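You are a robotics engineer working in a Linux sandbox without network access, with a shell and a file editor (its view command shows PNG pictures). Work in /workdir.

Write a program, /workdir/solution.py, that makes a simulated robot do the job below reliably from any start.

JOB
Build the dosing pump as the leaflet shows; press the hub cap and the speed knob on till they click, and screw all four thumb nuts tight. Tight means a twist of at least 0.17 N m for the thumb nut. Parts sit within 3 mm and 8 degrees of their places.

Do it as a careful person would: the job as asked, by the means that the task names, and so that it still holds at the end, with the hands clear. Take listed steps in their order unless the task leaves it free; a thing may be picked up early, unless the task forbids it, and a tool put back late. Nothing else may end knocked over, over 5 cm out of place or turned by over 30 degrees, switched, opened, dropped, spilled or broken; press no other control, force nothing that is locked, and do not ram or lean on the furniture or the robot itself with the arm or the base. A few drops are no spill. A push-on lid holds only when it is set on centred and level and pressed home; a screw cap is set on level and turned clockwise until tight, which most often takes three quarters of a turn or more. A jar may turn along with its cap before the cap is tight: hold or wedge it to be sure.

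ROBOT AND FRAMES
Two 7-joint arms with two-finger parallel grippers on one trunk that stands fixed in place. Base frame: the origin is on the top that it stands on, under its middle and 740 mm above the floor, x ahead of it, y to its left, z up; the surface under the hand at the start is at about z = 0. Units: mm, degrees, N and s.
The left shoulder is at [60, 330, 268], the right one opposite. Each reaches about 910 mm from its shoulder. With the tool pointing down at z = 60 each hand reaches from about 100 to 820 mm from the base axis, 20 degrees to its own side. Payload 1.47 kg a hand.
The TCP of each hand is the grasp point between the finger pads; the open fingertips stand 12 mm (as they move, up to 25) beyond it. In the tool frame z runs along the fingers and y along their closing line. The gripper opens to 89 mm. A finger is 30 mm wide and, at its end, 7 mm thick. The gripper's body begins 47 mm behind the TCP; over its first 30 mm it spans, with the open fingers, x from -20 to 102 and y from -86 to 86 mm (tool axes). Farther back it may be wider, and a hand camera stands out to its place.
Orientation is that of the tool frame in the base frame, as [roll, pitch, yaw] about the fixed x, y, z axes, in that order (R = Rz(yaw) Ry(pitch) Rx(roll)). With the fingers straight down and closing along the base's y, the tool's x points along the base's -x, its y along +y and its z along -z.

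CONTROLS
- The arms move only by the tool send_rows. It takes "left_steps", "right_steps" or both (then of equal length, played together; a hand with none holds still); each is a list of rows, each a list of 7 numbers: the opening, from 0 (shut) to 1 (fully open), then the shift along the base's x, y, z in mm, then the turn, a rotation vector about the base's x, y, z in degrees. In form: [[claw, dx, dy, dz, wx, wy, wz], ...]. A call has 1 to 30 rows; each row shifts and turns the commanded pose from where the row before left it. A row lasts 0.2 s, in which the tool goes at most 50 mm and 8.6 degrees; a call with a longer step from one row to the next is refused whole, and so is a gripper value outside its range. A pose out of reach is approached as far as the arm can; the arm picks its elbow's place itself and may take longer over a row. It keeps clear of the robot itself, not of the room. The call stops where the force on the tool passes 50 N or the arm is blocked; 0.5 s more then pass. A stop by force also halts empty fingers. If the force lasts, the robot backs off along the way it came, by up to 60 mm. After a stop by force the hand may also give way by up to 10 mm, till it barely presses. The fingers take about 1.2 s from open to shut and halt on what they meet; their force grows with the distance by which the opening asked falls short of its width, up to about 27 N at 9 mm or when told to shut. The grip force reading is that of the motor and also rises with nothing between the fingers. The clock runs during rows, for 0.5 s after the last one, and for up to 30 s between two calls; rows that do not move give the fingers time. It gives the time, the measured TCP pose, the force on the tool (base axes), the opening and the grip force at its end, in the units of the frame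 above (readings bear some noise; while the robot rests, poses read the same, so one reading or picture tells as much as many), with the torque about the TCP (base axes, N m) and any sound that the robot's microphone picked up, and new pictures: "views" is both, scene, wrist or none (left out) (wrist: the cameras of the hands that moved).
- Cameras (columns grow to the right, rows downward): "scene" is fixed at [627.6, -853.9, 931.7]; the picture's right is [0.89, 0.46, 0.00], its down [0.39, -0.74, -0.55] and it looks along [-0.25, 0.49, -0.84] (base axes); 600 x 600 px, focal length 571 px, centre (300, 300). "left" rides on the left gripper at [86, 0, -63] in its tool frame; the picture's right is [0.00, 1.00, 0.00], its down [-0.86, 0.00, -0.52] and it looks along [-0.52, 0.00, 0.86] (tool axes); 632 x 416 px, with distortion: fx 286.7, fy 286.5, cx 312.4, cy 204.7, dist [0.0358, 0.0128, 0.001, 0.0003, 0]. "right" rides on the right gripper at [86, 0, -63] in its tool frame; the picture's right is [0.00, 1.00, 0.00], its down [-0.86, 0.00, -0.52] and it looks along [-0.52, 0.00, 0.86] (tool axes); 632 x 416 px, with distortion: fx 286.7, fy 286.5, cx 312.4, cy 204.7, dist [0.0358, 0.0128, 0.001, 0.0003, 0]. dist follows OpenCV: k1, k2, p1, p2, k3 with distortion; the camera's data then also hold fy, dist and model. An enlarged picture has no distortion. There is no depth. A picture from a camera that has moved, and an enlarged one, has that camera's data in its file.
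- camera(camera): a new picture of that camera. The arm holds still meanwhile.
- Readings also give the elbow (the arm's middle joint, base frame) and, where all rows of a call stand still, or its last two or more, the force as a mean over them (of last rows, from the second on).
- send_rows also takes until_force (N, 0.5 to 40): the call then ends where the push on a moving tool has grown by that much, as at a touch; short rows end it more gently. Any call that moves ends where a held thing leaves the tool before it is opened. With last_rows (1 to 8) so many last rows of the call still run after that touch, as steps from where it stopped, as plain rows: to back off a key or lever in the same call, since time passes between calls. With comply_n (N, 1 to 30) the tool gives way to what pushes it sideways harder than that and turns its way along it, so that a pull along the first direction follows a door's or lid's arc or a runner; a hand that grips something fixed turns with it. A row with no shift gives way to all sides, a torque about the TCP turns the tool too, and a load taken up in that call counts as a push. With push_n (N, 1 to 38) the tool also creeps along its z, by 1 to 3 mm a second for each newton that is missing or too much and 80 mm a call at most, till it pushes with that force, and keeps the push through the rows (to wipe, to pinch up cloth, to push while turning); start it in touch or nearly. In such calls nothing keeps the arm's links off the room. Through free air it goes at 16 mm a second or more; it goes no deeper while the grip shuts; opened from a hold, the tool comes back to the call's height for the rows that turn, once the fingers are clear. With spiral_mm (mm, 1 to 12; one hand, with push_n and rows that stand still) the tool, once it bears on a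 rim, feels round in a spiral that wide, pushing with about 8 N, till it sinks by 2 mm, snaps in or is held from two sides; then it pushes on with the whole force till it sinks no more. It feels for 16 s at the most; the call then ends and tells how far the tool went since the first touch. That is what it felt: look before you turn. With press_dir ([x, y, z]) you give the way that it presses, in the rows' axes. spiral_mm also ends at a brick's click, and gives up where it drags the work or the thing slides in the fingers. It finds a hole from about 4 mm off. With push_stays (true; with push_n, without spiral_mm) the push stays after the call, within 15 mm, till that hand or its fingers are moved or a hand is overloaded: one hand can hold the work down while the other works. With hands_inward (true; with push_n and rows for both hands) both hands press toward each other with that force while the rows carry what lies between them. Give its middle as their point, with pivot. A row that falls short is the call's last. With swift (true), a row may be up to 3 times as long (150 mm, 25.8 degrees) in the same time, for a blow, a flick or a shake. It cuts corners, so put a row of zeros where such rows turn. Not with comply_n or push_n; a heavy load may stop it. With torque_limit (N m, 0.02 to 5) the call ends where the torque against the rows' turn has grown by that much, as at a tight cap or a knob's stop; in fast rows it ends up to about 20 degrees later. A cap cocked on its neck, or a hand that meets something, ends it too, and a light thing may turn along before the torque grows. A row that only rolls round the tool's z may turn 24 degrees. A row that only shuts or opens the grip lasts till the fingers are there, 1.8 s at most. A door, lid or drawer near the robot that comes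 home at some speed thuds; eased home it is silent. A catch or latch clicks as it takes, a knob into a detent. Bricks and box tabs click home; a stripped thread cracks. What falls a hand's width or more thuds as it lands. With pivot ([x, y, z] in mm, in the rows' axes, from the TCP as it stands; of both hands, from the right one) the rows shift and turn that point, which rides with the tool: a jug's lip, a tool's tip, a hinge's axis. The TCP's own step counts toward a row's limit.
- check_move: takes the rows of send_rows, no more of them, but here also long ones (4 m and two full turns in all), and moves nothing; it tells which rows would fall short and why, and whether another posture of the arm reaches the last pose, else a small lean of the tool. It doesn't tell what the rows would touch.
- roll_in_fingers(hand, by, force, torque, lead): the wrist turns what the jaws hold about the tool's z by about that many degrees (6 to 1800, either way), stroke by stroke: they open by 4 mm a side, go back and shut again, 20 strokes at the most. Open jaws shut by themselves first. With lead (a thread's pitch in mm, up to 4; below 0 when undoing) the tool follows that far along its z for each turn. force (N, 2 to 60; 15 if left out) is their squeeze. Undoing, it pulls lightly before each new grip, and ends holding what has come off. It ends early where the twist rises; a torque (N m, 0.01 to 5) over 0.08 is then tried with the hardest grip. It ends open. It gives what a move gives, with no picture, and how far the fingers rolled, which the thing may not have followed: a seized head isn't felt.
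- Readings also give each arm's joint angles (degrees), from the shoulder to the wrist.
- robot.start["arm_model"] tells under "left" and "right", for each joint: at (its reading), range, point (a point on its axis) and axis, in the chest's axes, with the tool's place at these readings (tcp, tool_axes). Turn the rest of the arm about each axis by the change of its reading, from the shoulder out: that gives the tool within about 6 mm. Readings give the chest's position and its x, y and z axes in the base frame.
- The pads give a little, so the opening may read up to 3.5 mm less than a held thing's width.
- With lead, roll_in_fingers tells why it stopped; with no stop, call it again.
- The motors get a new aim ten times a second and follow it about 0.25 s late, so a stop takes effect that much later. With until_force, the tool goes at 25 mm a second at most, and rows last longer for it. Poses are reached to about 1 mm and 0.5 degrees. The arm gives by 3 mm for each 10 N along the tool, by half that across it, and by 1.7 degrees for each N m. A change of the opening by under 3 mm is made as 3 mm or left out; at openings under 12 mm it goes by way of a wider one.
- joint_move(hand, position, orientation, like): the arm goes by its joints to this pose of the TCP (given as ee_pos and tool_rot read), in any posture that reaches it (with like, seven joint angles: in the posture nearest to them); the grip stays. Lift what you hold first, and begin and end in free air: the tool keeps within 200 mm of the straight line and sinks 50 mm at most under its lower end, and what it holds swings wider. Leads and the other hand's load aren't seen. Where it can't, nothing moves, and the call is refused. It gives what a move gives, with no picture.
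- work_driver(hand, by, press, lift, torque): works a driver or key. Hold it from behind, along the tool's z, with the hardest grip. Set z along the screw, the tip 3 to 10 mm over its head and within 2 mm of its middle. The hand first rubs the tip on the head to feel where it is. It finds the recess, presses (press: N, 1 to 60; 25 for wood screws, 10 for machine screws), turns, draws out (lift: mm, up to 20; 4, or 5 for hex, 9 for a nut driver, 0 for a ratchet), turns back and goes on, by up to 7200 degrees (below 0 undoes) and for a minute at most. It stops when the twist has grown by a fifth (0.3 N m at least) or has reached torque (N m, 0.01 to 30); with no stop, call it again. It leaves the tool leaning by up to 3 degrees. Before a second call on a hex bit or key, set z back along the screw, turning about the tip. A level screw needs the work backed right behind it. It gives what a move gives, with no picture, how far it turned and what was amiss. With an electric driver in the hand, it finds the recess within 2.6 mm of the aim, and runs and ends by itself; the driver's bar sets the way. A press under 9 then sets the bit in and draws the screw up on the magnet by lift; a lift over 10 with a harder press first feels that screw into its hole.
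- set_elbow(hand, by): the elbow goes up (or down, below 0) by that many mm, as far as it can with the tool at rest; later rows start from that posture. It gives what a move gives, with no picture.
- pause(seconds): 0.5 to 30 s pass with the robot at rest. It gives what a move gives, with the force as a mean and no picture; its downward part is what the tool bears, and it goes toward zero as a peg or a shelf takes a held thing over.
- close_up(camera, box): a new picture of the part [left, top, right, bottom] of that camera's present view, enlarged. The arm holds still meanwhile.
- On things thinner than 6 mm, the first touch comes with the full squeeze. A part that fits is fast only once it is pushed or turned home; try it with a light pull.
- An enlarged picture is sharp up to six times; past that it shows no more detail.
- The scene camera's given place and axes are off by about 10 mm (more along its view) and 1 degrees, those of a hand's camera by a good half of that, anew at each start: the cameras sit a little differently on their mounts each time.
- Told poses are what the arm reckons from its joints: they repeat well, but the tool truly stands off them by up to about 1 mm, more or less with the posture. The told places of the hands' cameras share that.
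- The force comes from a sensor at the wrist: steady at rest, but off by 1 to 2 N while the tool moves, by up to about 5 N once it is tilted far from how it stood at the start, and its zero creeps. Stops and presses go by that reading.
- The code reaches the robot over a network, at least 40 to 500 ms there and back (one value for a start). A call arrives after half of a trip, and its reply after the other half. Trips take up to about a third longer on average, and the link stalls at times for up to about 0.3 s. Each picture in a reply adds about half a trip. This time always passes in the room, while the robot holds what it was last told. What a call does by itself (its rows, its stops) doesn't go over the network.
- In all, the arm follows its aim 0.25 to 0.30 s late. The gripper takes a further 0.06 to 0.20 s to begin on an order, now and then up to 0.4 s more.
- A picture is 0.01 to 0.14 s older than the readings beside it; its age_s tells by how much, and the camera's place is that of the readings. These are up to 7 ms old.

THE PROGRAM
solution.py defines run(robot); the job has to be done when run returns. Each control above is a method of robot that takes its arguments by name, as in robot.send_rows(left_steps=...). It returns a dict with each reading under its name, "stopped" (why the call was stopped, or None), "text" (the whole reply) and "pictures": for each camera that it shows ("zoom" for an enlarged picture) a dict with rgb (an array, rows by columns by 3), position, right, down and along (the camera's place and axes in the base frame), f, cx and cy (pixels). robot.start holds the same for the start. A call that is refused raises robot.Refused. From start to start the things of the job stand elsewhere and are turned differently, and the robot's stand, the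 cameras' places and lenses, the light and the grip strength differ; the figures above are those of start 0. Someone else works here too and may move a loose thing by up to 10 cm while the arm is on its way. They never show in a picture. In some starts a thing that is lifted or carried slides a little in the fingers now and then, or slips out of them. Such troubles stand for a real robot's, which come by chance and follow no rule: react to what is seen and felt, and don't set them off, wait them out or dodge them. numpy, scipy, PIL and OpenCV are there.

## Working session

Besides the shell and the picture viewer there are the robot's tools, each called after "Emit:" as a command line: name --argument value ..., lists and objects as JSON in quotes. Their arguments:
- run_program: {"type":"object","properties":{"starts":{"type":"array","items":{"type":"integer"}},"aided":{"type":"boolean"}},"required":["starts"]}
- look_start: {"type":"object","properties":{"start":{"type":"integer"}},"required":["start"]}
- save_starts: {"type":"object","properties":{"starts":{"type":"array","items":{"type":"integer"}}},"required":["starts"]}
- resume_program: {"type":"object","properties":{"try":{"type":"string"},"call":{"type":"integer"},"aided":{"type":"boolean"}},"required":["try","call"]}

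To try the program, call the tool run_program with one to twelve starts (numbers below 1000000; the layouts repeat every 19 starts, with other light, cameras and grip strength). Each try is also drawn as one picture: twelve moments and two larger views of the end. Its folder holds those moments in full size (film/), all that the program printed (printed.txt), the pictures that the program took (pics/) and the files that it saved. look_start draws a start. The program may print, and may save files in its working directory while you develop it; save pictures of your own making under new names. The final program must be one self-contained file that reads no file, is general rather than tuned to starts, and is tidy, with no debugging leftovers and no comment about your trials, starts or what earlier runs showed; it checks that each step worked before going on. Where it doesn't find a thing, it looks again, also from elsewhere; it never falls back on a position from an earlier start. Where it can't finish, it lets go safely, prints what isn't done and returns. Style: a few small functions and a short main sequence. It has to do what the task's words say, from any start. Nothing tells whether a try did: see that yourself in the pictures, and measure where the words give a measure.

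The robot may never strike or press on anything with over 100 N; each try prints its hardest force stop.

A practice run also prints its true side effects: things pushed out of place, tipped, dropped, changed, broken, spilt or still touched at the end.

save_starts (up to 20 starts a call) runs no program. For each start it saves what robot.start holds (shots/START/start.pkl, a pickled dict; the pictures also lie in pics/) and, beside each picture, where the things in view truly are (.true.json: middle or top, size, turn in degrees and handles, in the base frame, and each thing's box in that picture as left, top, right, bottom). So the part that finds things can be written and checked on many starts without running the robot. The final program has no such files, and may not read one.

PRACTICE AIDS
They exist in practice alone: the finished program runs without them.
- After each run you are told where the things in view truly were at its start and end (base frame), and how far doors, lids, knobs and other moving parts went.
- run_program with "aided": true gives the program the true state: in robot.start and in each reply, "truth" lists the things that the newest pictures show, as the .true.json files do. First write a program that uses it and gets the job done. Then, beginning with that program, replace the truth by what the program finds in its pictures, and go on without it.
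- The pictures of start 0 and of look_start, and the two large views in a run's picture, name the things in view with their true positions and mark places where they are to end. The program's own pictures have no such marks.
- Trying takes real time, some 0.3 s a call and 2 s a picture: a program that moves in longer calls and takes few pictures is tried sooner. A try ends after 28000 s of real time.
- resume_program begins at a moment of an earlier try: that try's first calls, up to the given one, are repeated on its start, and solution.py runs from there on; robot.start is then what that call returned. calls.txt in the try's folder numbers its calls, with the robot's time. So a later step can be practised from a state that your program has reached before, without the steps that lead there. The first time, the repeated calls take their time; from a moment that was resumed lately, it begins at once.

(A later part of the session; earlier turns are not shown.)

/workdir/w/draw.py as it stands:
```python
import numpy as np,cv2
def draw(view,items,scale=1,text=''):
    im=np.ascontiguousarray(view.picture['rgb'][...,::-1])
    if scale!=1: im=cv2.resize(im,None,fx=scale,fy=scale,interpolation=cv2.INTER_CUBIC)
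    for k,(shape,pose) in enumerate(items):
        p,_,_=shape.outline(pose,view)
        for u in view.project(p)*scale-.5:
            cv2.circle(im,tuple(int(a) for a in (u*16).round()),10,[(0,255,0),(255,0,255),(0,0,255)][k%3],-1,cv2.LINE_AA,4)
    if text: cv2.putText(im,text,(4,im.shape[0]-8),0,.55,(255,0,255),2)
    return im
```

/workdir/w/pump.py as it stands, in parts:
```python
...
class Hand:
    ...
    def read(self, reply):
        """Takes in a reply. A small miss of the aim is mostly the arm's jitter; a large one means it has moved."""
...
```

```bash
cd /workdir && sed -n 930,1300p w/pump.py
```

```text
        self.room = [Thing(TRUNK, at()), Thing(ARM_FOOT, frame(BASE)), Thing(WALL, TABLE)]
        self.boards, self.loose = [], []
        self.pump = {}  # the motor, under None, and the part of each finished step
        self.held, self.hold = None, None  # the thing in the fingers and its pose in the tool's frame
        self.rest = None  # the attitude in which the held thing can be set down
        self.last_seen = None  # where the thing last handled should be
        self.misses = []  # poses of the tool at which a grip came to nothing
        self.views, self.balance, self.level = [], np.ones(3), 0

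    def lacks(self, kind):
        return sum(thing.kind is kind for thing in self.loose + list(self.pump.values())) < kind.count

    def seat(self, step):
        return self.pump[step.on].pose @ step.seat

    def shift_pump(self, pose):
        change = pose @ inv(self.pump[None].pose)
        for thing in self.pump.values():
            thing.pose = change @ thing.pose

    def screens(self, *without):
        things = self.room + self.boards + self.loose + list(self.pump.values())
        return [(thing.shape, thing.pose) for thing in things if thing not in without]

    def obstacles(self, *without):
        return np.vstack([apply(pose, skin) for shape, pose in self.screens(*without) for skin in shape.skins])

    def ground(self, point):
        """The level of the table, a board or the pump under a point."""
        points = self.obstacles(*self.room, *self.loose)
        return points[norm((points - point)[:, :2], axis=1) < 7, 2].max(initial=self.level)

    def look(self, shape, pose, margin, *without):
        """An enlarged view of a shape that is expected at this pose."""
        screens = self.screens(*without)
        if self.held and self.held not in without:
            screens.append((self.held.shape, self.hand.pose @ self.hold))
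        return self.hand.look(apply(pose, shape.middle), shape.radius + margin, screens)

    def sight(self, pose, point, *without):
        """How much of the space round a point the camera would see from this pose of the tool."""
        return self.hand.foresee(pose, self.screens(*without)).shows(point + circle(9)).mean()

    def route(self, goal, *onward):
        """The lowest free path to the goal, if the arm can follow it and go on to further poses; or None."""
        start, points, boxes = self.hand.aim, self.obstacles(), hand_boxes(self.hand.width)
        if self.held:
            corners = apply(self.hold, self.held.shape.corners)
            boxes.append((corners[:, 0].min(), corners[:, 0].max(), 0, abs(corners[:, 1]).max(), -220, corners[:, 2].max()))
        least = min(12, *(clearance(points, pose, boxes, 15) - 1 for pose in (start, goal)))
        low, high = sorted((start[2, 3], goal[2, 3]))
        heights = np.arange(max(low if self.held else high, 70 + max(part[-1] for part in boxes)), max(high, 380) + 1, 35)
        paths = (swing(start, goal, height, ramp) for height in heights for ramp in ((.25, .5) if height < high else (.25, 0)))
        free = (path for path in paths if all(clearance(points, pose, boxes, 15) > least for pose in path))
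        return next((path for path in itertools.islice(free, 3) if self.hand.reaches(path, onward)), None)

    def go(self, path):
        """Follows a route; tells whether the arm ends in a sound posture."""
        if not path:
            raise OutOfReach('there is no free way')
        self.hand.follow(path[::-2][::-1], 25 if self.held else 48)
        return self.hand.keep_posture()

    def travel(self, goals):
        """Goes to the first of the goals to which there is a way. The tool tips steeply only from a plain posture."""
        path = next(filter(None, map(self.route, goals)), None)
        if path and steep(path[-1]) and not steep(self.hand.aim):
            self.travel([at_rest(path[-1])])
        elif self.go(path):
            return
        self.hand.unwind()
        if not self.go(self.route(path[-1])):
            raise Trouble('the arm has got into an awkward posture')

    def face(self, point, distance, roll=180, tilt=0):
        """Brings the camera to bear on a point, with a roll and a tilt as near to these as give a free view."""
        outward, points, boxes = heading(point - BASE), self.obstacles(), hand_boxes(self.hand.width)
        options = []
        for r, t, extra in itertools.product(range(30, 331, 30), (-20, 0, 20, 40), (0, 60, 120)):
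            pose = backed(tool_pose(point, outward + r, t), distance + extra)
            options.append((abs(r - roll) / 60 + abs(t - tilt) / 20 + extra / 40 + strain(pose), pose))
        free = (option for option in cheapest(options) if clearance(points, option[1], boxes, 20) > 15)
        judged = [(cost - 5 * self.sight(pose, point), pose) for cost, pose in itertools.islice(free, 40)]
        self.travel(pose for _, pose in cheapest(judged)[:12])


# ---------------------------------------------------------------- taking stock

OVERVIEW = [(-22, 640, 380, 180, 25), (-5, 640, 380, 180, 25), (-20, 430, 430, 180, 25), (10, 400, 430, 180, 20),
            (45, 380, 400, 180, 20), (70, 400, 380, 180, 20), (80, 250, 380, 165, 10)]
SLIDE, TUMBLE = [2, 2, 0, 0, 0, 3], [2, 2, 2, 8, 8, 8]  # leeways of things that rest on a known level, or lean


def overview(bench, veer=0):
    """Pictures of the whole table; the camera's places are given by their bearing, radius and height."""
    hand, bench.views = bench.hand, []
    for bearing, radius, z, roll, tilt in OVERVIEW:
        pose = tool_pose(BASE + polar(radius, bearing, z), bearing + roll + veer, tilt)
        with suppress(OutOfReach):
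            bench.travel([pose @ frame(-hand.camera[:3, 3])])
            bench.views.append(hand.look())


def white_balance(views):
    grid = level_grid(OVERVIEW_MIDDLE, OVERVIEW_HALF, 20)
    grey = np.median(np.vstack([view.sample(grid, 2)[on_table(grid) & view.inside(grid)] for view in views]), axis=0)
    return grey.mean() / grey


def calibrate(bench):
    """Finds how the camera sits on the hand, and where the motor stands, from several sides of the motor."""
    motor, views = bench.pump[None], []
    for roll, tilt in ((90, 0), (120, 40), (180, -20), (240, 20), (300, 0)):
        bench.face(apply(motor.pose, LANDMARKS.middle), 170, roll, tilt)
        views.append(bench.look(LANDMARKS, motor.pose, 25, motor))
    marks = LANDMARKS.points[::len(LANDMARKS.points) // 30]
    ways = (motor.pose, motor.pose @ at(2 * MOTOR.middle[0], yaw=180))
    for reach, heights in ((25, range(-20, 21, 4)), (8, (-3, 0, 3)), (3, (0,))):
        guesses = [raised(way, height) for way in ways for height in heights]
        fits = [locate(LANDMARKS, guesses, view, reach, [2, 2, 3, .7, .7, 1]) for view in views]
        seen = [unit(apply(inv(view.pose) @ fit.pose, marks)) for view, fit in zip(views, fits)]

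        def misfit(guess):
            mount, points = frame(guess[:3], guess[3:6]), apply(at(*guess[6:]), marks)
            errors = [(unit(apply(inv(told_pose(view.picture) @ mount), points)) - rays) * 250 * fit.share
                      for view, rays, fit in zip(views, seen, fits)]
            return np.r_[np.ravel(errors), guess[:6] * (.1, .1, .1, 1, 1, 1), guess[8] * .3]

        best = max(fits, key=lambda fit: fit.share).pose
        guess = least_squares(misfit, [0] * 6 + [*best[:3, 3], heading(best[:, 0])], loss='soft_l1', f_scale=.3).x
        mount, ways = frame(guess[:3], guess[3:6]), [at(*guess[6:])]
        views = [view.remounted(mount) for view in views]
    if np.median([fit.share for fit in fits]) < .55:
        raise Trouble('the motor was not recognised')
    bench.hand.mount, motor.pose, bench.level = mount, ways[0], guess[8]
    bench.views = [view.remounted(mount) for view in bench.views]


def survey(bench, veer):
    """Finds the leaflet, the motor and the two boards on which parts are laid out."""
    bench.room, bench.boards, bench.loose, bench.pump = bench.room[:3], [], [], {}
    overview(bench, veer)
    bench.balance = white_balance(bench.views)
    bench.room.append(Thing(LEAFLET, find_leaflet(bench.views)))
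    bench.pump[None] = Thing(MOTOR, find_large(MOTOR, DECK, 0, bench.views, bench.screens()))
    calibrate(bench)
    bench.room[-1].pose = find_leaflet(bench.views)
    find(bench, TRACK_HOUSING)
    for board in (TRAY, MAT):
        bench.boards.append(Thing(board, find_large(board, BOARD, bench.level, bench.views, bench.screens(), 180)))
    tray = bench.boards[0]
    if tray.pose[:, 1] @ TABLE[:, 1] < 0:
        tray.pose = tray.pose @ at(yaw=180)
    bench.room.append(Thing(STANDS, tray.pose))


def spots(bench, kind):
    """Places where the latest wide pictures suggest that a thing of this kind has its foot."""
    views, level, known = bench.views, bench.level, bench.screens(*bench.boards)
    if kind.face:
        for foot in (kind.stand, 0, BOARD):
            yield find_large(kind.shape, kind.face, level + foot, views, known, 360 // len(kind.turns))[:3, 3]
        return
    motor, places = bench.pump[None], [apply(bench.boards[0].pose, (x, y, kind.stand)) for x, y in kind.tray_places]
    yield from (place for place in places if any(view.inside(place) for view in views))
    for foot, known in ((level, known), (level + DECK, [*bench.screens(motor), (LANDMARKS, motor.pose)])):
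        found = painted_spots(views, known, foot + 12, kind.paint, bench.balance) if kind.paint != () else []
        for spot in found + outlined_spots(views, known, foot + 10):
            if abs(bench.ground(spot) - foot) < 20:
                yield np.append(spot[:2], bench.ground(spot))


def has_paint(bench, view, kind, pose):
    """Whether the view shows the kind's colour where it would be at this pose."""
    if kind.face or kind.paint is None:
        return True
    body = view.uncovered([(kind.shape, pose)], 0) < view.uncovered([], 0)
    colours = (view.picture['rgb'][body] * bench.balance)[None]
    return painted(colours, kind.paint).mean() > .4 if kind.paint else painted(colours, (-181, 181)).mean() < .3


def recognise(bench, view, kind, spot):
    """The best fit of this kind near the spot, in any way in which it can rest or lean there."""
    shape, tilt = kind.shape, 10 if kind.face else 22
    levels = {round(bench.ground(spot + polar(.8 * shape.radius, angle)), 1) for angle in range(0, 360, 90)}
    if kind.stand and max(levels) > bench.level + 1:
        levels.add(bench.level + kind.stand)
    feet = [np.append(spot[:2], level) for level in levels]
    resting = [[shape.rested(attitude, foot) for attitude in kind.attitudes()] for foot in feet]
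    best = max((locate(shape, guesses, view, 22, SLIDE) for guesses in resting), key=lambda fit: fit.merit)
    for foot, guesses in zip(feet, resting):
        if best.spread < .6:
            leaning = [shape.rested(nudged(pose, turn=polar(tilt, angle)), foot)
                       for pose in search(shape, guesses, view, 22)[:14] for angle in range(0, 360, 45)]
            other = locate(shape, leaning, view, 22, TUMBLE, 16)
            best = other if other.merit > 1.05 * best.merit else best
    return best


def note(bench, kind, pose):
    """Adds a loose thing to those that are known."""
    if kind.two_way and lean(pose) > 90:
        pose = pose @ frame(2 * kind.shape.middle * Z, 180 * X)
    bench.loose.append(Thing(kind.shape, pose, kind))
    return bench.loose[-1]


def examine(bench, kind, spot):
    """Looks closely at a spot, in doubt from two sides; notes and gives a thing of this kind or of a like one."""
    middle, radius = spot + kind.shape.middle[2] * Z, kind.shape.radius
    rivals, views, guesses = [other for other in KINDS if other is kind or kind.paint and other.paint == kind.paint], [], []
    for roll, tilt in ((180, 0), (110, 20)):
        bench.face(middle, 100 + radius, roll, tilt)
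        views.append(bench.hand.look(middle, radius + 22, bench.screens(*bench.boards)))
        guesses += [(recognise(bench, views[-1], rival, spot).pose, rival) for rival in rivals]
        fits = [(refine(rival.shape, pose, views, SLIDE if abs(pose[2, :3]).max() > .99999 else TUMBLE), rival)
                for pose, rival in guesses]
        fit, kind = max(fits, key=lambda pair: pair[0].merit)
        if fit.spread < .38 and not kind.paint or not has_paint(bench, views[0], kind, fit.pose):
            return None
        plain = any(view.shows(apply(fit.pose, np.vstack(kind.shape.skins))).mean() > .4 for view in views)
        if plain and fit.spread > .6:
            break
    return note(bench, kind, fit.pose) if plain and fit.spread > .44 else None


def leads(bench, kind, near):
    """Spots worth a close look: around a place if one is given, then on the whole table from new sides."""
    if near is not None:
        yield np.append(near[:2], bench.ground(near))
        bench.views = []
        for roll in (150, 210):
            with suppress(OutOfReach):
                bench.face(np.append(near[:2], bench.ground(near)), 240, roll, 20)
                bench.views.append(bench.hand.look())
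    for veer in (15, -15, None):
        if bench.views:
            yield from spots(bench, kind)
        if veer:
            overview(bench, veer)


def find(bench, kind, near=None):
    """Finds one more loose thing of a kind."""
    for spot in leads(bench, kind, near):
        if all(norm((thing.middle - spot)[:2]) > 20 for thing in bench.loose):
            with suppress(OutOfReach):
                thing = examine(bench, kind, spot)
                if thing and thing.kind is kind:
                    return
    raise Lost(f'the {kind.name} was not found')


def find_parts(bench):
    """Notes where all loose parts lie; one that doesn't show is looked for again when its turn comes."""
    for kind in KINDS:
        with suppress(Lost):
            while bench.lacks(kind):
                find(bench, kind)


def take_stock(bench):
    bench.hand.lift(max(380 - bench.hand.pose[2, 3], 0))
    for veer in (0, 15, -15):
        try:
            survey(bench, veer)
            return find_parts(bench)
        except Trouble as trouble:
            print(f'Looking again, since {trouble}.')
            bench.hand.unwind()
    raise Trouble('the table could not be made out')


# ---------------------------------------------------------------- picking up and putting down

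APPROACH = 60
STATIONS = [apply(TABLE, (along, back, 0)) for along in range(600, 841, 40) for back in range(-160, 161, 40)]


def trouble_of(obstacles, pose, width, least=.5):
    """How awkward and how tight a pose of the hand is."""
    gap = clearance(obstacles, pose, hand_boxes(width))
    return strain(pose) + (6 / (gap + 1 - least) if gap > least else np.inf)


def first_in_reach(bench, plans):
    """Of (cost, tool poses, plan) entries, the cheapest plan to whose poses there is a way, or None."""
    known, doubts = {}, lambda pose: sum(norm(move_between(pose, miss)) < 20 for miss in bench.misses)
    for _, poses, plan in cheapest((cost + 4 * doubts(poses[0]), poses, plan) for cost, poses, plan in plans):
        for pose in poses:
            key = pose.tobytes()
            if key not in known and len(known) < 60:
                known[key] = bench.route(backed(pose, APPROACH), pose)
            if not known.get(key):
                break
        else:
            return plan
    return None


def direct_plan(bench, thing, seat):
    """How to take a fairly upright thing straight to its seat: a grip, and its turns at both ends. Or None."""
    obstacles, plans = bench.obstacles(thing), []
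    for grip in thing.kind.grips if lean(thing.pose) < 25 else ():
        ends = []
        for place, least in ((thing.pose, .5), (raised(seat, 1.5), -1)):
            poses = [(place @ at(yaw=turn) @ grip.pose, turn) for turn in thing.kind.turns]
            ends.append(cheapest((trouble_of(obstacles, pose, grip.width, least), pose, turn) for pose, turn in poses)[:6])
        for (pick_cost, pick, spin), (put_cost, put, turn) in itertools.product(*ends):
            plans.append((grip.cost + pick_cost + put_cost, (pick, put), (grip, spin, turn)))
    return first_in_reach(bench, plans)


def closing_yaws(thing):
    """The yaws of the tool at which the fingers meet two opposite sides of a thing, or nearly; with their costs."""
    if thing.kind.round and abs(thing.pose[2, 2]) > .95:
        return [(yaw, 0) for yaw in ROUND]
    along = thing.pose[:, 2] if thing.kind.round else min(thing.pose[:3, :3].T, key=lambda axis: abs(axis[2]))
    return [(heading(along) + yaw + skew, abs(skew) / 2) for yaw in range(0, 360, 90) for skew in (0, -20, 20)]


def squared(thing, yaw):
    """The pose of a thing once the closing fingers have turned it flat against their pads."""
    closing = thing.pose[:3, :3].T @ polar(1, yaw + 90)
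    sides = [X, Y, Z] if not thing.kind.round else [unit(closing * (1, 1, 0)), Z]
    side = max(sides, key=lambda axis: abs(axis @ closing))
    turn = np.degrees(np.arcsin(np.cross(side * np.sign(side @ closing), closing)))
    return thing.pose @ frame(thing.shape.middle, turn) @ frame(-thing.shape.middle)


def loose_grips(thing, yaw, tilt, tipping):
    """Firm grips at this yaw and tilt whose fingertips stay off the table, also once the hand has tipped further."""
    gripped = squared(thing, yaw)
    corners = apply(at(yaw=-yaw) @ thing.pose, thing.shape.corners)
    points = apply(at(yaw=-yaw) @ gripped, thing.shape.points)
    middle, width, reach = ball(corners)[0], np.ptp(corners[:, 1]), finger_reach(np.ptp(points[:, 1]))
    contacts = [points[abs(points[:, 1] - side) < .7] for side in (points[:, 1].min(), points[:, 1].max())]
    for sideways in range(-14, 15, 2) if width < 70 else ():
        tips, room = tool_pose(middle, 0, tilt) @ at(x=sideways), []
        for turned, margin in ((frame(), min(1.5, np.ptp(corners[:, 2]) / 8)), (frame(turn=tipping * Y), 0)):
            lowest = apply(turned @ tips, [(-15, 0, 0), (15, 0, 0)])[:, 2].min()
            room.append((lowest - apply(turned, corners)[:, 2].min() - margin) / -(turned @ tips)[2, 2])
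        under = [apply(inv(tips), side) for side in contacts]
        for depth in min(*room, 8) - np.arange(0, 7, 2):
            bites = [np.sort(np.minimum(15 - abs(side[:, 0]), depth - side[:, 2])) for side in under]
            bite = min(side[int(.85 * len(side))] for side in bites)
            if bite > min(2, width / 10):
                pose = at(yaw=yaw) @ tips @ at(z=depth - reach)
                cost = 30 / (bite + 1.5) + abs(sideways) * .05 + abs(tilt) * .01
                yield Grip(inv(thing.pose) @ pose, width, cost, tipping, inv(pose) @ gripped)


def tippings(thing, yaw):
    """The tilts about the fingers' closing line that may bring a thing toward upright, with their costs."""
    across, aside, up = at(yaw=-yaw)[:3, :3] @ thing.pose[:3, 2]
    needed = -np.degrees(np.arctan2(across, up))
    if lean(thing.pose) < 8:
        return [(0, 0)]
    if lean(thing.pose) > 150:
        return [(0, 12), (-90, 0), (90, 3)]
    return [(0, 12)] + [(np.clip(needed, -90, 90), 0 if needed > 0 else 3)] * int(abs(aside) < .3)


def righting_plan(bench, thing):
    """A grip in which a thing can be moved to a free place and, if it can be, tipped toward upright. Or None."""
    obstacles, best = bench.obstacles(thing), {}
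    obstacles = obstacles[norm((obstacles - thing.middle)[:, :2], axis=1) < 400]
    for yaw, skew_cost in closing_yaws(thing):
        for (tipping, tipping_cost), tilt in itertools.product(tippings(thing, yaw), (-33, -22, -12, 0, 12, 25, 38, 57, 68)):
            for grip in loose_grips(thing, yaw, tilt, tipping) if -34 < tilt + tipping < 69 else ():
                pick, cost = thing.pose @ grip.pose, skew_cost + tipping_cost + grip.cost
```

```bash
cd /workdir && sed -n 1300,1660p w/pump.py
```

```text
                pick, cost = thing.pose @ grip.pose, skew_cost + tipping_cost + grip.cost
                sort = yaw, tilt, min(from_foot(pick), CLOSE) // 3
                least = best.get(sort, [40])[0]
                if cost + strain(pick) < least and (cost := cost + trouble_of(obstacles, pick, grip.width)) < least:
                    best[sort] = cost, [pick], grip
    return first_in_reach(bench, best.values())


def close_in(bench, thing, grip):
    """Brings the open fingers before a loose thing and looks at it once more; gives its pose."""
    ready = backed(thing.pose @ grip.pose, APPROACH)
    hidden = bench.sight(ready, thing.middle, thing) < .6
    bench.hand.grip(grip.width + 2 * GAP)
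    if hidden:
        bench.face(thing.middle, 100 + thing.shape.radius)
    else:
        bench.travel([ready])
    fit = locate(thing.shape, [thing.pose], bench.look(thing.shape, thing.pose, 10, thing), 6, SLIDE)
    if hidden:
        bench.travel([ready])
    bench.loose.remove(thing)
    bench.last_seen = thing.middle
    if fit.spread < .38:
        raise Trouble(f'the {thing.kind.name} is not where it was')
    return fit.pose


def take(bench, thing, grip):
    """Grips a loose thing and lifts it."""
    hand = bench.hand
    bench.misses.append(thing.pose @ grip.pose)
    goal = close_in(bench, thing, grip) @ grip.pose
    hand.follow([backed(goal, 30)])
    if hand.feel(goal, 5, 6) > 2.5:
        raise Trouble(f'something is in the way of the {thing.kind.name}')
    hand.grip(0)
    if not .65 * grip.width < hand.width < grip.width + 3:
        raise Trouble(f'the {thing.kind.name} was not gripped')
    bench.misses.pop()
    hold = inv(grip.pose) if grip.hold is None else grip.hold
    bench.held, bench.hold = thing, frame((inv(hand.pose) @ goal)[:3, 3] * (1, 0, 1)) @ hold
    bench.rest = at() if grip.hold is None else hand.pose @ frame(turn=grip.tipping * Y) @ hold
    hand.lift(APPROACH)


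def see_hold(bench):
    """Measures how the held thing sits in the fingers, where it may have slid or swung; tells if it was seen."""
    hand, thing = bench.hand, bench.held
    view = bench.look(thing.shape, hand.pose @ bench.hold, 12, thing)
    leeway = np.diag([1.5, .7, .7, 1, 2, 2]) @ np.kron(np.eye(2), hand.pose[:3, :3].T)
    fit = refine(thing.shape, hand.pose @ bench.hold, [view], leeway)
    if fit.share < .6:
        pads = at(z=finger_reach(hand.width) - 6)
        spins = (0,) if thing.kind.turns is ROUND else (-8, 0, 8)
        slips = itertools.product(range(-6, 7, 3), range(-3, 10, 3), range(-16, 17, 8), spins)
        guesses = [hand.pose @ pads @ frame((x, 0, z), (0, swung, spun)) @ inv(pads) @ bench.hold for x, z, swung, spun in slips]
        slipped = max((refine(thing.shape, guess, [view], leeway) for guess in guesses), key=lambda fit: fit.merit)
        fit = slipped if slipped.share > fit.share + .08 else fit
    if fit.share > .4:
        bench.hold = inv(hand.pose) @ fit.pose
    return fit.share > .4


def let_go(bench):
    """Opens the fingers a little and lifts them clear."""
    hand = bench.hand
    bench.last_seen = apply(hand.pose @ bench.hold, bench.held.shape.middle)
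    bench.held = None
    hand.grip(hand.width + 2 * GAP)
    hand.lift(APPROACH)


def put_down(bench):
    """Sets the held thing on a free part of the table."""
    hand, shape, obstacles, plans = bench.hand, bench.held.shape, bench.obstacles(), []
    rooms = [(min(norm((obstacles - place)[:, :2], axis=1).min() - shape.radius, 75), place) for place in STATIONS]
    for room, place in sorted(rooms, key=lambda entry: -entry[0])[:16]:
        for roll in range(105, 256, 15):
            yaw = heading(place - BASE) + roll + 90 - heading((bench.rest @ inv(bench.hold))[:, 1])
            rest = shape.rested(at(yaw=yaw) @ bench.rest, place + bench.level * Z)
            pose = rest @ inv(bench.hold)
            cost = trouble_of(obstacles, raised(pose, 3), hand.width) + abs(norm(place - BASE) - 480) / 60 - room / 10
            plans.append((cost, [pose], (pose, rest)))
    pose, rest = first_in_reach(bench, plans) or (None, None)
    if pose is None:
        raise OutOfReach('there is no free place')
    bench.travel([raised(pose, APPROACH), backed(pose, APPROACH)])
    see_hold(bench)
    if clearance(obstacles, raised(rest @ inv(bench.hold), 3), hand_boxes(hand.width)) > 0:
        pose = rest @ inv(bench.hold)
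    pose = raised(pose, bench.level - shape.foot(pose @ bench.hold))
    hand.follow([raised(pose, 14)], 25)
    hand.sink(pose[2, 3] - 3, 1.5, 3)
    let_go(bench)


def rearrange(bench, things):
    """Moves one of these tipped or hemmed-in things to a free place, or else a neighbour that is in the way."""
    gaps = {other: min(norm(other.middle - thing.middle) for thing in things) - other.shape.radius for other in bench.loose}
    for thing in sorted((other for other in bench.loose if gaps[other] < 70), key=lambda other: (other not in things, gaps[other])):
        grip = righting_plan(bench, thing)
        if grip:
            take(bench, thing, grip)
            put_down(bench)
            return find(bench, thing.kind, bench.last_seen)
    raise OutOfReach(f'the {things[0].kind.name} cannot be gripped where it lies')


def fetch(bench, kind, seat):
    """Gets a part into the fingers in a grip that suits its seat; gives its turn on the seat."""
    for _ in range(6):
        while bench.lacks(kind):
            find(bench, kind, bench.last_seen)
        bench.hand.grip(kind.grips[0].width + 2 * GAP)
        things = [thing for thing in bench.loose if thing.kind is kind]
        for thing in things:
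            plan = direct_plan(bench, thing, seat)
            if plan:
                grip, spin, turn = plan
                thing.pose = thing.pose @ at(yaw=spin)
                take(bench, thing, grip)
                return turn
        rearrange(bench, things)
    raise Trouble(f'the {kind.name} could not be stood upright')


def free_hand(bench):
    """Lifts the fingers clear, and sets down what they still hold."""
    hand = bench.hand
    hand.stay(2)
    if bench.held and hand.width < 3:
        bench.held, bench.last_seen = None, hand.pose[:3, 3]
    if not bench.held and hand.claw == 0:
        hand.grip(hand.width + 2 * GAP)
    if hand.pose[2, 3] < 220:
        hand.lift(min(APPROACH + 25, 230 - hand.pose[2, 3]))
    with suppress(OutOfReach):
        if bench.held:
            put_down(bench)
    hand.unwind()
    if bench.held:
        put_down(bench)


# ---------------------------------------------------------------- building the pump

@dataclass(eq=False)
class Step:
    kind: Kind
    guide: Shape  # what the part goes onto or into
    seat: np.ndarray  # where the part ends
    entry: float  # how far above its seat it meets the guide
    on: 'Step' = None  # the step whose part carries the guide and the seat; None for the motor
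    fasten: object = None
    proud: float = 0  # how far above its seat it rests until it is fastened


def follow_pump(bench, shape, thing):
    """Measures from above where a piece of the pump stands. If the pump has been moved, finds it anew."""
    motor, leeway = bench.pump[None], [2, 2, .7, 0, 0, 1]
    marks = refine(LANDMARKS, motor.pose, [bench.look(LANDMARKS, motor.pose, 10, motor)], leeway)
    if marks.spread > .5:
        bench.shift_pump(marks.pose)
    piece = refine(shape, thing.pose, [bench.look(shape, thing.pose, 8, thing)], [1, 1, .2, 0, 0, 1])
    if max(marks.spread, piece.spread) > .4:
        return piece.pose
    bench.face(motor.middle, 260)
    fit = locate(MOTOR, [motor.pose @ at(yaw=yaw) for yaw in range(-30, 31, 2)], bench.hand.look(), 110, leeway)
    if fit.spread > .3 and norm(move_between(motor.pose, fit.pose)) > 5:
        bench.shift_pump(fit.pose)
    raise Trouble('the pump is not where it was')


def aim(bench, step, turn):
    """Holds the part over its seat and measures both; gives the tool's pose for the seated part."""
    seat = bench.seat(step) @ at(yaw=turn)
    bench.travel([raised(seat, max(step.entry + 45, STUD_TOP + 10 - seat[2, 3])) @ inv(bench.hold)])
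    base = follow_pump(bench, step.guide, bench.pump[step.on])
    seen = see_hold(bench)
    goal = base @ step.seat @ at(yaw=turn) @ inv(bench.hold)
    if not seen or clearance(bench.obstacles(), raised(goal, 2.5), hand_boxes(bench.hand.width)) < -2:
        raise Trouble(f'the {step.kind.name} has shifted in the fingers')
    return goal


def insert(bench, step, turn):
    """Lowers the held part along its guide, feeling for the way in if it lands on a chamfer or a rim."""
    hand = bench.hand
    for attempt in range(3):
        goal = aim(bench, step, turn)
        entry, bottom = goal[2, 3] + step.entry, goal[2, 3] + step.proud
        hand.follow([raised(goal, step.entry + 4)], 15)
        if hand.sink(entry - 4, 1, 6) < 1.5:
            hand.sink(bottom - 3, 2, 6)
        if not hand.ease_in(bottom + 2, 5) and attempt and hand.pose[2, 3] > entry - 1:
            hand.stay(3, push_n=8, spiral_mm=2.5)
        if hand.pose[2, 3] < entry - 1 and hand.ease_in(bottom + 2, 8):
            return
        hand.lift(entry + 20 - hand.pose[2, 3])
    raise Trouble(f'the {step.kind.name} does not go in')


def check_seat(bench, step, seat):
    """Looks whether the part sits at this pose, from other sides if need be, and notes it; tells whether it does."""
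    shape, bench.views = step.kind.shape, []
    for roll in (120, 240, None):
        bench.views.append(bench.look(shape, seat, 14, bench.pump.get(step)))
        fit = refine(shape, seat, bench.views[-1:], [.7, .7, 1.5, 1, 1, 2], 2.5)
        if fit.share > .45 and norm((fit.pose - seat)[:3, 3]) < 2.8 and norm(turn_between(seat, fit.pose)) < 7:
            bench.pump[step] = Thing(shape, fit.pose, step.kind)
            return True
        if roll:
            with suppress(OutOfReach):
                bench.face(apply(seat, shape.middle), 60 + shape.radius, roll)
    return False


def note_if_stuck(bench, step, seat):
    """Notes a part as loose if the latest pictures show it caught or cocked over its seat."""
    shape, leans = step.kind.shape, [0 * Z] + [polar(tilt, angle) for tilt in (8, 18) for angle in range(0, 360, 45)]
    guesses = [nudged(seat, height * Z, turn) for height in np.arange(0, step.entry + 5, 4) for turn in leans]
    poses = search(shape, guesses, bench.views[-1], 10)[:20]
    fit = max((refine(shape, pose, bench.views, TUMBLE) for pose in poses), key=lambda fit: fit.merit)
    if fit.spread > .44:
        note(bench, step.kind, fit.pose)


def fell_into_place(bench, step):
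    """Looks for a part that left the fingers over its seat; tells whether it sits there."""
    seat = raised(bench.seat(step), step.proud)
    if not bench.lacks(step.kind) or bench.last_seen is None or norm((bench.last_seen - seat[:3, 3])[:2]) > 50:
        return False
    bench.face(apply(seat, step.kind.shape.middle), 60 + step.kind.shape.radius)
    if check_seat(bench, step, seat):
        return True
    note_if_stuck(bench, step, seat)
    return False


def place(bench, step):
    if not fell_into_place(bench, step):
        insert(bench, step, fetch(bench, step.kind, raised(bench.seat(step), step.proud)))
        let_go(bench)
        if not check_seat(bench, step, raised(bench.seat(step), step.proud)):
            raise Trouble(f'the {step.kind.name} is not in its place')


def hover(bench, thing, height, width):
    """Brings the fingers over a mounted part; gives the pose with their tips this high above its foot."""
    obstacles = bench.obstacles(thing)
    bench.hand.grip(width and width + 2 * GAP)
    poses = [tool_pose(thing.pose[:3, 3] + (height + finger_reach(width)) * Z, yaw) for yaw in ROUND]
    pose = first_in_reach(bench, [(trouble_of(obstacles, pose, width), [pose], pose) for pose in poses])
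    if pose is None:
        raise OutOfReach(f'the {thing.kind.name} is out of reach')
    bench.travel([raised(pose, 30)])
    follow_pump(bench, thing.shape, thing)
    return nudged(pose, (thing.pose - pose)[:3, 3] * (1, 1, 0))


def press(bench, step):
    """Presses a part home with the shut fingertips, harder each time, until it clicks."""
    hand, thing = bench.hand, bench.pump[step]
    top = hover(bench, thing, thing.shape.corners[:, 2].max(), 0)
    hand.follow([raised(top, 4)], 15)
    for force in (14, 21, 28, 35):
        hand.sink(top[2, 3] - 20, 1, force)
        if 'snap' in hand.heard or 'click' in hand.heard:
            hand.lift(APPROACH)
            return
    raise Trouble(f'the {step.kind.name} does not click')


def screw(bench, step):
    """Runs a thumb nut down its stud until the wrist feels it tight."""
    hand, nut = bench.hand, bench.pump[step]
    pose, left = hover(bench, nut, 6, 25), (nut.pose - bench.seat(step))[2, 3]
    if hand.feel(pose, 5, 6) > 2.5:
        raise Trouble('something is in the way of the thumb nut')
    tight = hand.roll(left / PITCH + 3, TIGHT) or hand.wind(25, pose[2, 3] - left, TIGHT)
    hand.lift(APPROACH)
    seated = check_seat(bench, step, raised(nut.pose, -left))
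    hand.unwind()
    if not (tight and seated):
        raise Trouble('the thumb nut does not come tight')


def persist(task, bench, step):
    """Does a task; after a mishap it frees the hand and starts the task over."""
    for attempt in range(6):
        try:
            if attempt:
                free_hand(bench)
            if attempt == 3:
                bench.loose = []
                overview(bench)
                find_parts(bench)
            return task(bench, step)
        except Trouble as trouble:
            if attempt == 5 or isinstance(trouble, Lost):
                raise
            print(f'Trying again, since {trouble}.')


def leaflet_steps():
    drive = Step(DRIVE_DISC, SHAFT, at(z=DECK + 4), 46)
    pins = [Step(ROLLER_PIN, DRIVE, at(x, y, 3), 6, drive) for x, y in PIN_PLACES]
    housing = Step(TRACK_HOUSING, LANDMARKS, at(z=DECK), 76)
    return [Step(THRUST_WASHER, SHAFT, at(z=DECK), 50), drive, *pins,
            *(Step(YELLOW_ROLLER, PIN, at(z=6), 30, pin) for pin in pins),
            Step(KEEPER_DISC, SHAFT, at(z=95), 17),
            Step(HUB_CAP, SHAFT, at(z=103), 9, fasten=press, proud=1),
            housing,
            Step(INLET, HOUSING, at(-SLOT_X, -57, 26), 30, housing),
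            Step(OUTLET, HOUSING, at(SLOT_X, -57, 26), 30, housing),
            Step(PUMP_COVER, LANDMARKS, at(z=118), 20),
            *(Step(THUMB_NUT, Shape([stud(*STUDS[i])]), at(*STUDS[i], 123), 15, fasten=screw, proud=6.3) for i in (0, 2, 1, 3)),
            Step(SPEED_KNOB, DIAL, at(DIAL_X, 0, 63), 13, fasten=press, proud=1)]


STEPS = leaflet_steps()


def mount(bench, step):
    bench.last_seen, bench.hand.heard = None, ''
    persist(place, bench, step)
    if step.fasten:
        persist(step.fasten, bench, step)


def give_up(bench):
    """Empties the hand, at a free place if there is a way to one, or else gently on what is below it."""
    with suppress(Trouble):
        free_hand(bench)
    bench.hand.unwind()
    if bench.held and not steep(bench.hand.pose):
        with suppress(Trouble):
            bench.hand.sink(bench.level, 4, 4)
            let_go(bench)


def run(robot):
    bench, remaining = Bench(robot), list(STEPS)
    try:
        park_left_arm(robot)
        take_stock(bench)
        while remaining:
            mount(bench, remaining[0])
            remaining.pop(0)
        print('The pump is built.')
    except Trouble as trouble:
        print(f'Stopped, since {trouble}. Not done:', ', '.join(step.kind.name for step in remaining))
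        give_up(bench)
    bench.hand.unwind()
```

```bash
cd /workdir && cp w/pump.py solution.py && cp w/pump.py w/pump_043.py && python3 -c "import ast;ast.parse(open('solution.py').read())" && cat w/full.py && cat w/dev.py
```

```text
import sys
quick='quick' in sys.argv; measure='measure' in sys.argv
open('/workdir/solution.py','w').write(f'''import sys; sys.path.insert(0,'/workdir/w')
from dev import *
def run(robot):
    robot=setup(robot); S.limit=3500; S.maxshort=1500
    if {quick}:
        for st in P.STEPS:
            if st.fasten is P.screw: st.fasten=None
    m=P.mount; t=P.take_stock
    def mount(b,st):
        i=P.STEPS.index(st); log('=== STEP',i,st.kind.name); m(b,st); checkpoint(b,i+1); S.done=i
    def stock(b): S.b=b; t(b); checkpoint(b,'stock')
    P.mount=mount; P.take_stock=stock; S.done=-1
    def main():
        P.run(robot)
        if {measure} and S.done==18:
            b=S.b; h=b.hand
            for st in P.STEPS[14:18]:
                h.feel(P.hover(b,b.pump[st],6,25),5,6); h.grip(0); out=[]; y0=P.heading(h.pose[:,0])
                for k in range(14):
                    r=robot.send_rows(right_steps=[[0,0,0,0,0,0,-1.2]]); h.read(r); tq=r['right_wrist_torque'][2]
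                    out.append((round(P.wrap(y0-P.heading(h.pose[:,0])),1),tq))
                    if abs(tq-0)>.21: break
                log('TWIST',out); h.aim=h.pose; h.grip(31); h.lift(60)
            h.unwind()
    guarded(main)
''')
"""Development wrapper: logs, annotated pictures, checkpoints."""
import sys,os,time,pickle,traceback,importlib
sys.path.insert(0,'/workdir/w')
import numpy as np,cv2
import pump as P
from draw import draw
np.set_printoptions(suppress=True,precision=2,linewidth=220)
NAMES={id(v):k for k,v in vars(P).items() if isinstance(v,(P.Shape,P.Kind))}
GLOB={k:v for k,v in vars(P).items() if isinstance(v,(P.Shape,P.Kind))}
for i,st in enumerate(getattr(P,'STEPS',[])):
    GLOB[f'step{i}']=st; NAMES[id(st)]=f'step{i}'
    if id(st.guide) not in NAMES: GLOB[f'guide{i}']=st.guide; NAMES[id(st.guide)]=f'guide{i}'
for w in range(0,91): GLOB[f'fingers{w}']=None
class S: mute=False; limit=2500; shorts=0; maxshort=700; calls=0; t0=time.time(); robot=None; n=0; depth=0; truth=None; simt=0; fing={}
def log(*a): print(f'[{S.calls:4d} {S.simt:5.0f}s {time.time()-S.t0:4.0f}r]',*a,file=S.out,flush=True)
def ps(p):
    return f'({p[0,3]:.1f},{p[1,3]:.1f},{p[2,3]:.1f} y{P.heading(p[:,0]):.1f} l{P.lean(p):.1f})'
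def ts(p):
    r,h,roll=P.wrist(p); tilt=np.degrees(np.arctan2(p[2,0],-p[2,2]))
    return f'({p[0,3]:.1f},{p[1,3]:.1f},{p[2,3]:.1f} roll{roll:.0f} tilt{tilt:.1f} wr{r:.0f})'
class Spy:
    def __init__(s,r): s._r=r; s.start=r.start; s.Refused=r.Refused
    def __getattr__(s,n):
        f=getattr(s._r,n)
        def g(**k):
            S.calls+=1
            if S.calls>S.limit or S.shorts>S.maxshort: raise KeyboardInterrupt('budget')
            try: r=f(**k)
            except Exception as e: log('REFUSED',n,e); raise
            S.simt=r.get('time',S.simt)
            pass
            if r.get('truth'): S.truth=r['truth']
            S.joints=r.get('right_joint angles',getattr(S,'joints',0))
            opts={a:b for a,b in k.items() if not a.endswith('_steps')}
            if n=='check_move':
                if 'short' in r['text']: S.shorts+=1; log('  check:',r['text'][r['text'].find('(row'):][:170].replace('\n',' '))
            elif n not in('camera','close_up'):
                known=('time','left_','right_','chest')
                extra=' | '.join(l for l in r['text'].split('\n') if l.strip() and not l.strip().startswith(known) and 'joints allow' not in l).replace('right hand out of reach, approached as far as the arm can','OOR')
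                rows=k.get('right_steps',[])
                if opts or r['stopped'] or extra not in getattr(S,'plain',()) or S.verbose:
                    extra=extra.replace('(right hand): the force on the tool changed by as much as was asked; the commanded pose now lies on the row\'s line, as far along as the tool got','TOUCH')
                    log(f'  {n} n={len(rows)}',opts,np.array(r['right_ee_pos']),'w',r['right_width'],'F',np.array(r['right_ft_force']),'T',np.array(r['right_wrist_torque']),*(['J',np.array(r['right_joint angles']).round()] if S.verbose or n!='send_rows' else []),extra[:700])
                if not opts and not r['stopped'] and not hasattr(S,'plain'): S.plain=(extra,'')
            return r
        return g
def wrap(owner,name,after=None,before=None):
    f=getattr(owner,name,None)
    if f is None: return
    def g(*a,**k):
        if before: before(*a,**k)
        S.depth+=name in('refine','locate')
        try: r=f(*a,**k)
        finally: S.depth-=name in('refine','locate')
        if after: after(r,*a,**k)
        return r
    setattr(owner,name,g)
def save_fit(shape,start,fit,view):
    S.n+=1; nm=NAMES.get(id(shape),'?')
    d=P.apply(fit.pose,shape.middle)-P.apply(start,shape.middle)
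    log(f'  fit#{S.n} {nm} {ps(fit.pose)} d={d} t={P.turn_between(start,fit.pose)} share={fit.share:.2f} spread={fit.spread:.2f} len={fit.length:.0f}')
    if S.pics:
        cv2.imwrite(f'fit{S.n:03d}.jpg',draw(view,[(shape,fit.pose)],1,f'{S.n} {nm} {fit.share:.2f}'))
def on_refine(fit,shape,pose,views,*a,**k):
    if S.depth==0 and len(views)<4 and not S.mute: save_fit(shape,pose,fit,views[-1])
    if S.mute and (S.last is None or fit.merit>S.last[2].merit): S.last=(shape,pose,fit,views[-1])
def on_locate(fit,shape,guesses,view,*a,**k):
    if S.depth==0: save_fit(shape,guesses[0],fit,view)
class Pk(pickle.Pickler):
    def persistent_id(s,o):
        if isinstance(o,Spy): return 'robot'
        if id(o) in NAMES: return NAMES[id(o)]
        if id(o) in S.fing: return S.fing[id(o)]
class Un(pickle.Unpickler):
    def persistent_load(s,i): return S.robot if i=='robot' else P.fingers(int(i[7:])) if i.startswith('fingers') else GLOB[i]
def dump(o,f):
    P.View.__getstate__=lambda v:{**v.__dict__,'blurred':{}}
    Pk(open(f,'wb')).dump(o)
def load(f): return Un(open(f,'rb')).load()
def checkpoint(bench,name):
    views=bench.views
    if name!='stock': bench.views=[]
    dump((bench,S.calls,S.n),f'cp_{name}.pkl'); bench.views=views; log('CHECKPOINT',name,'call',S.calls)
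def setup(robot,verbose=False,pics=True,keep=True):
    S.out=open('log.txt','w'); S.real=sys.stdout; sys.stdout=S.out; S.robot=Spy(robot); S.verbose=verbose; S.pics=pics; S.t0=time.time()
    wrap(P,'refine',on_refine); wrap(P,'locate',on_locate)
    wrap(P,'fingers',lambda r,w:S.fing.__setitem__(id(r),f'fingers{w}'))
    def on_look(v,*a,**k):
        if keep: dump((v,a[0].pose,a[0].width),f'view{S.calls:04d}.pkl')
    wrap(P.Hand,'look',on_look)
    wrap(P.Bench,'travel',lambda r,b,g:log('  travel ->',ts(b.hand.pose),np.round(S.joints)))
    wrap(P,'examine',lambda r,b,k,s:log('examine',k.name,s,'->',r and (r.kind.name,r.middle,ps(r.pose))))
    wrap(P,'calibrate',lambda r,b:log('calibrated',b.hand.mount[:3,3],P.turn_between(np.eye(4),b.hand.mount),'motor',ps(b.pump[None].pose),'centre',P.apply(b.pump[None].pose,(30,0,69))))
    wrap(P,'find_large',lambda r,sh,*a,**k:log('large',NAMES[id(sh)],ps(r)))
    wrap(P,'direct_plan',lambda r,b,t,s:log('direct',t.kind.name,ps(t.pose),r and ('pick',ts(t.pose@P.at(yaw=r[1])@r[0].pose),'turn',r[2])))
    wrap(P,'righting_plan',lambda r,b,t:log('righting',t.kind.name,ps(t.pose),r and ('pick',ts(t.pose@r.pose),'w',round(r.width,1),'tipping',round(r.tipping),'cost',round(r.cost,1))))
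    wrap(P,'take',lambda r,b,t,g:log('taken w',b.hand.width,'hold',b.hold[:3,3],'nominal',P.inv(g.pose)[:3,3]))
    wrap(P,'see_hold',lambda r,b:(setattr(S,'mute',False),S.last and save_fit(*S.last)),lambda b:(setattr(S,'mute',True),setattr(S,'last',None)))
    wrap(P,'see_hold',lambda r,b:log('hold',b.hold[:3,3],'axis',b.hold[:3,2]*57.3,'w',b.hand.width))
    wrap(P,'aim',lambda r,b,s,t:(log('aim',ts(r)),setattr(S,'goal',r)))
    wrap(P.Hand,'feel',lambda r,h,g,*a,**k:log('  feel left',round(r,1),'off goal',(h.pose-getattr(S,'goal',g))[:3,3] if P.norm((h.pose-getattr(S,'goal',g))[:2,3])<10 else (h.pose-g)[:3,3],P.turn_between(g,h.pose)))
    wrap(P,'note',lambda r,b,k,p:log('noted',k.name,ps(r.pose)))
    wrap(P,'find_leaflet',lambda r,*a:log('leaflet',ps(r)))
    return S.robot
def guarded(f):
    try: f()
    except BaseException: traceback.print_exc(file=S.out); log('CRASH'); print('CRASH',traceback.format_exc()[-400:],file=S.real)
    log('END'); sys.stdout=S.real; print(''.join(l for l in open('log.txt') if l.startswith(('Trying','Stopped','The pump','Looking')) or 'leant' in l)[-1200:])
```

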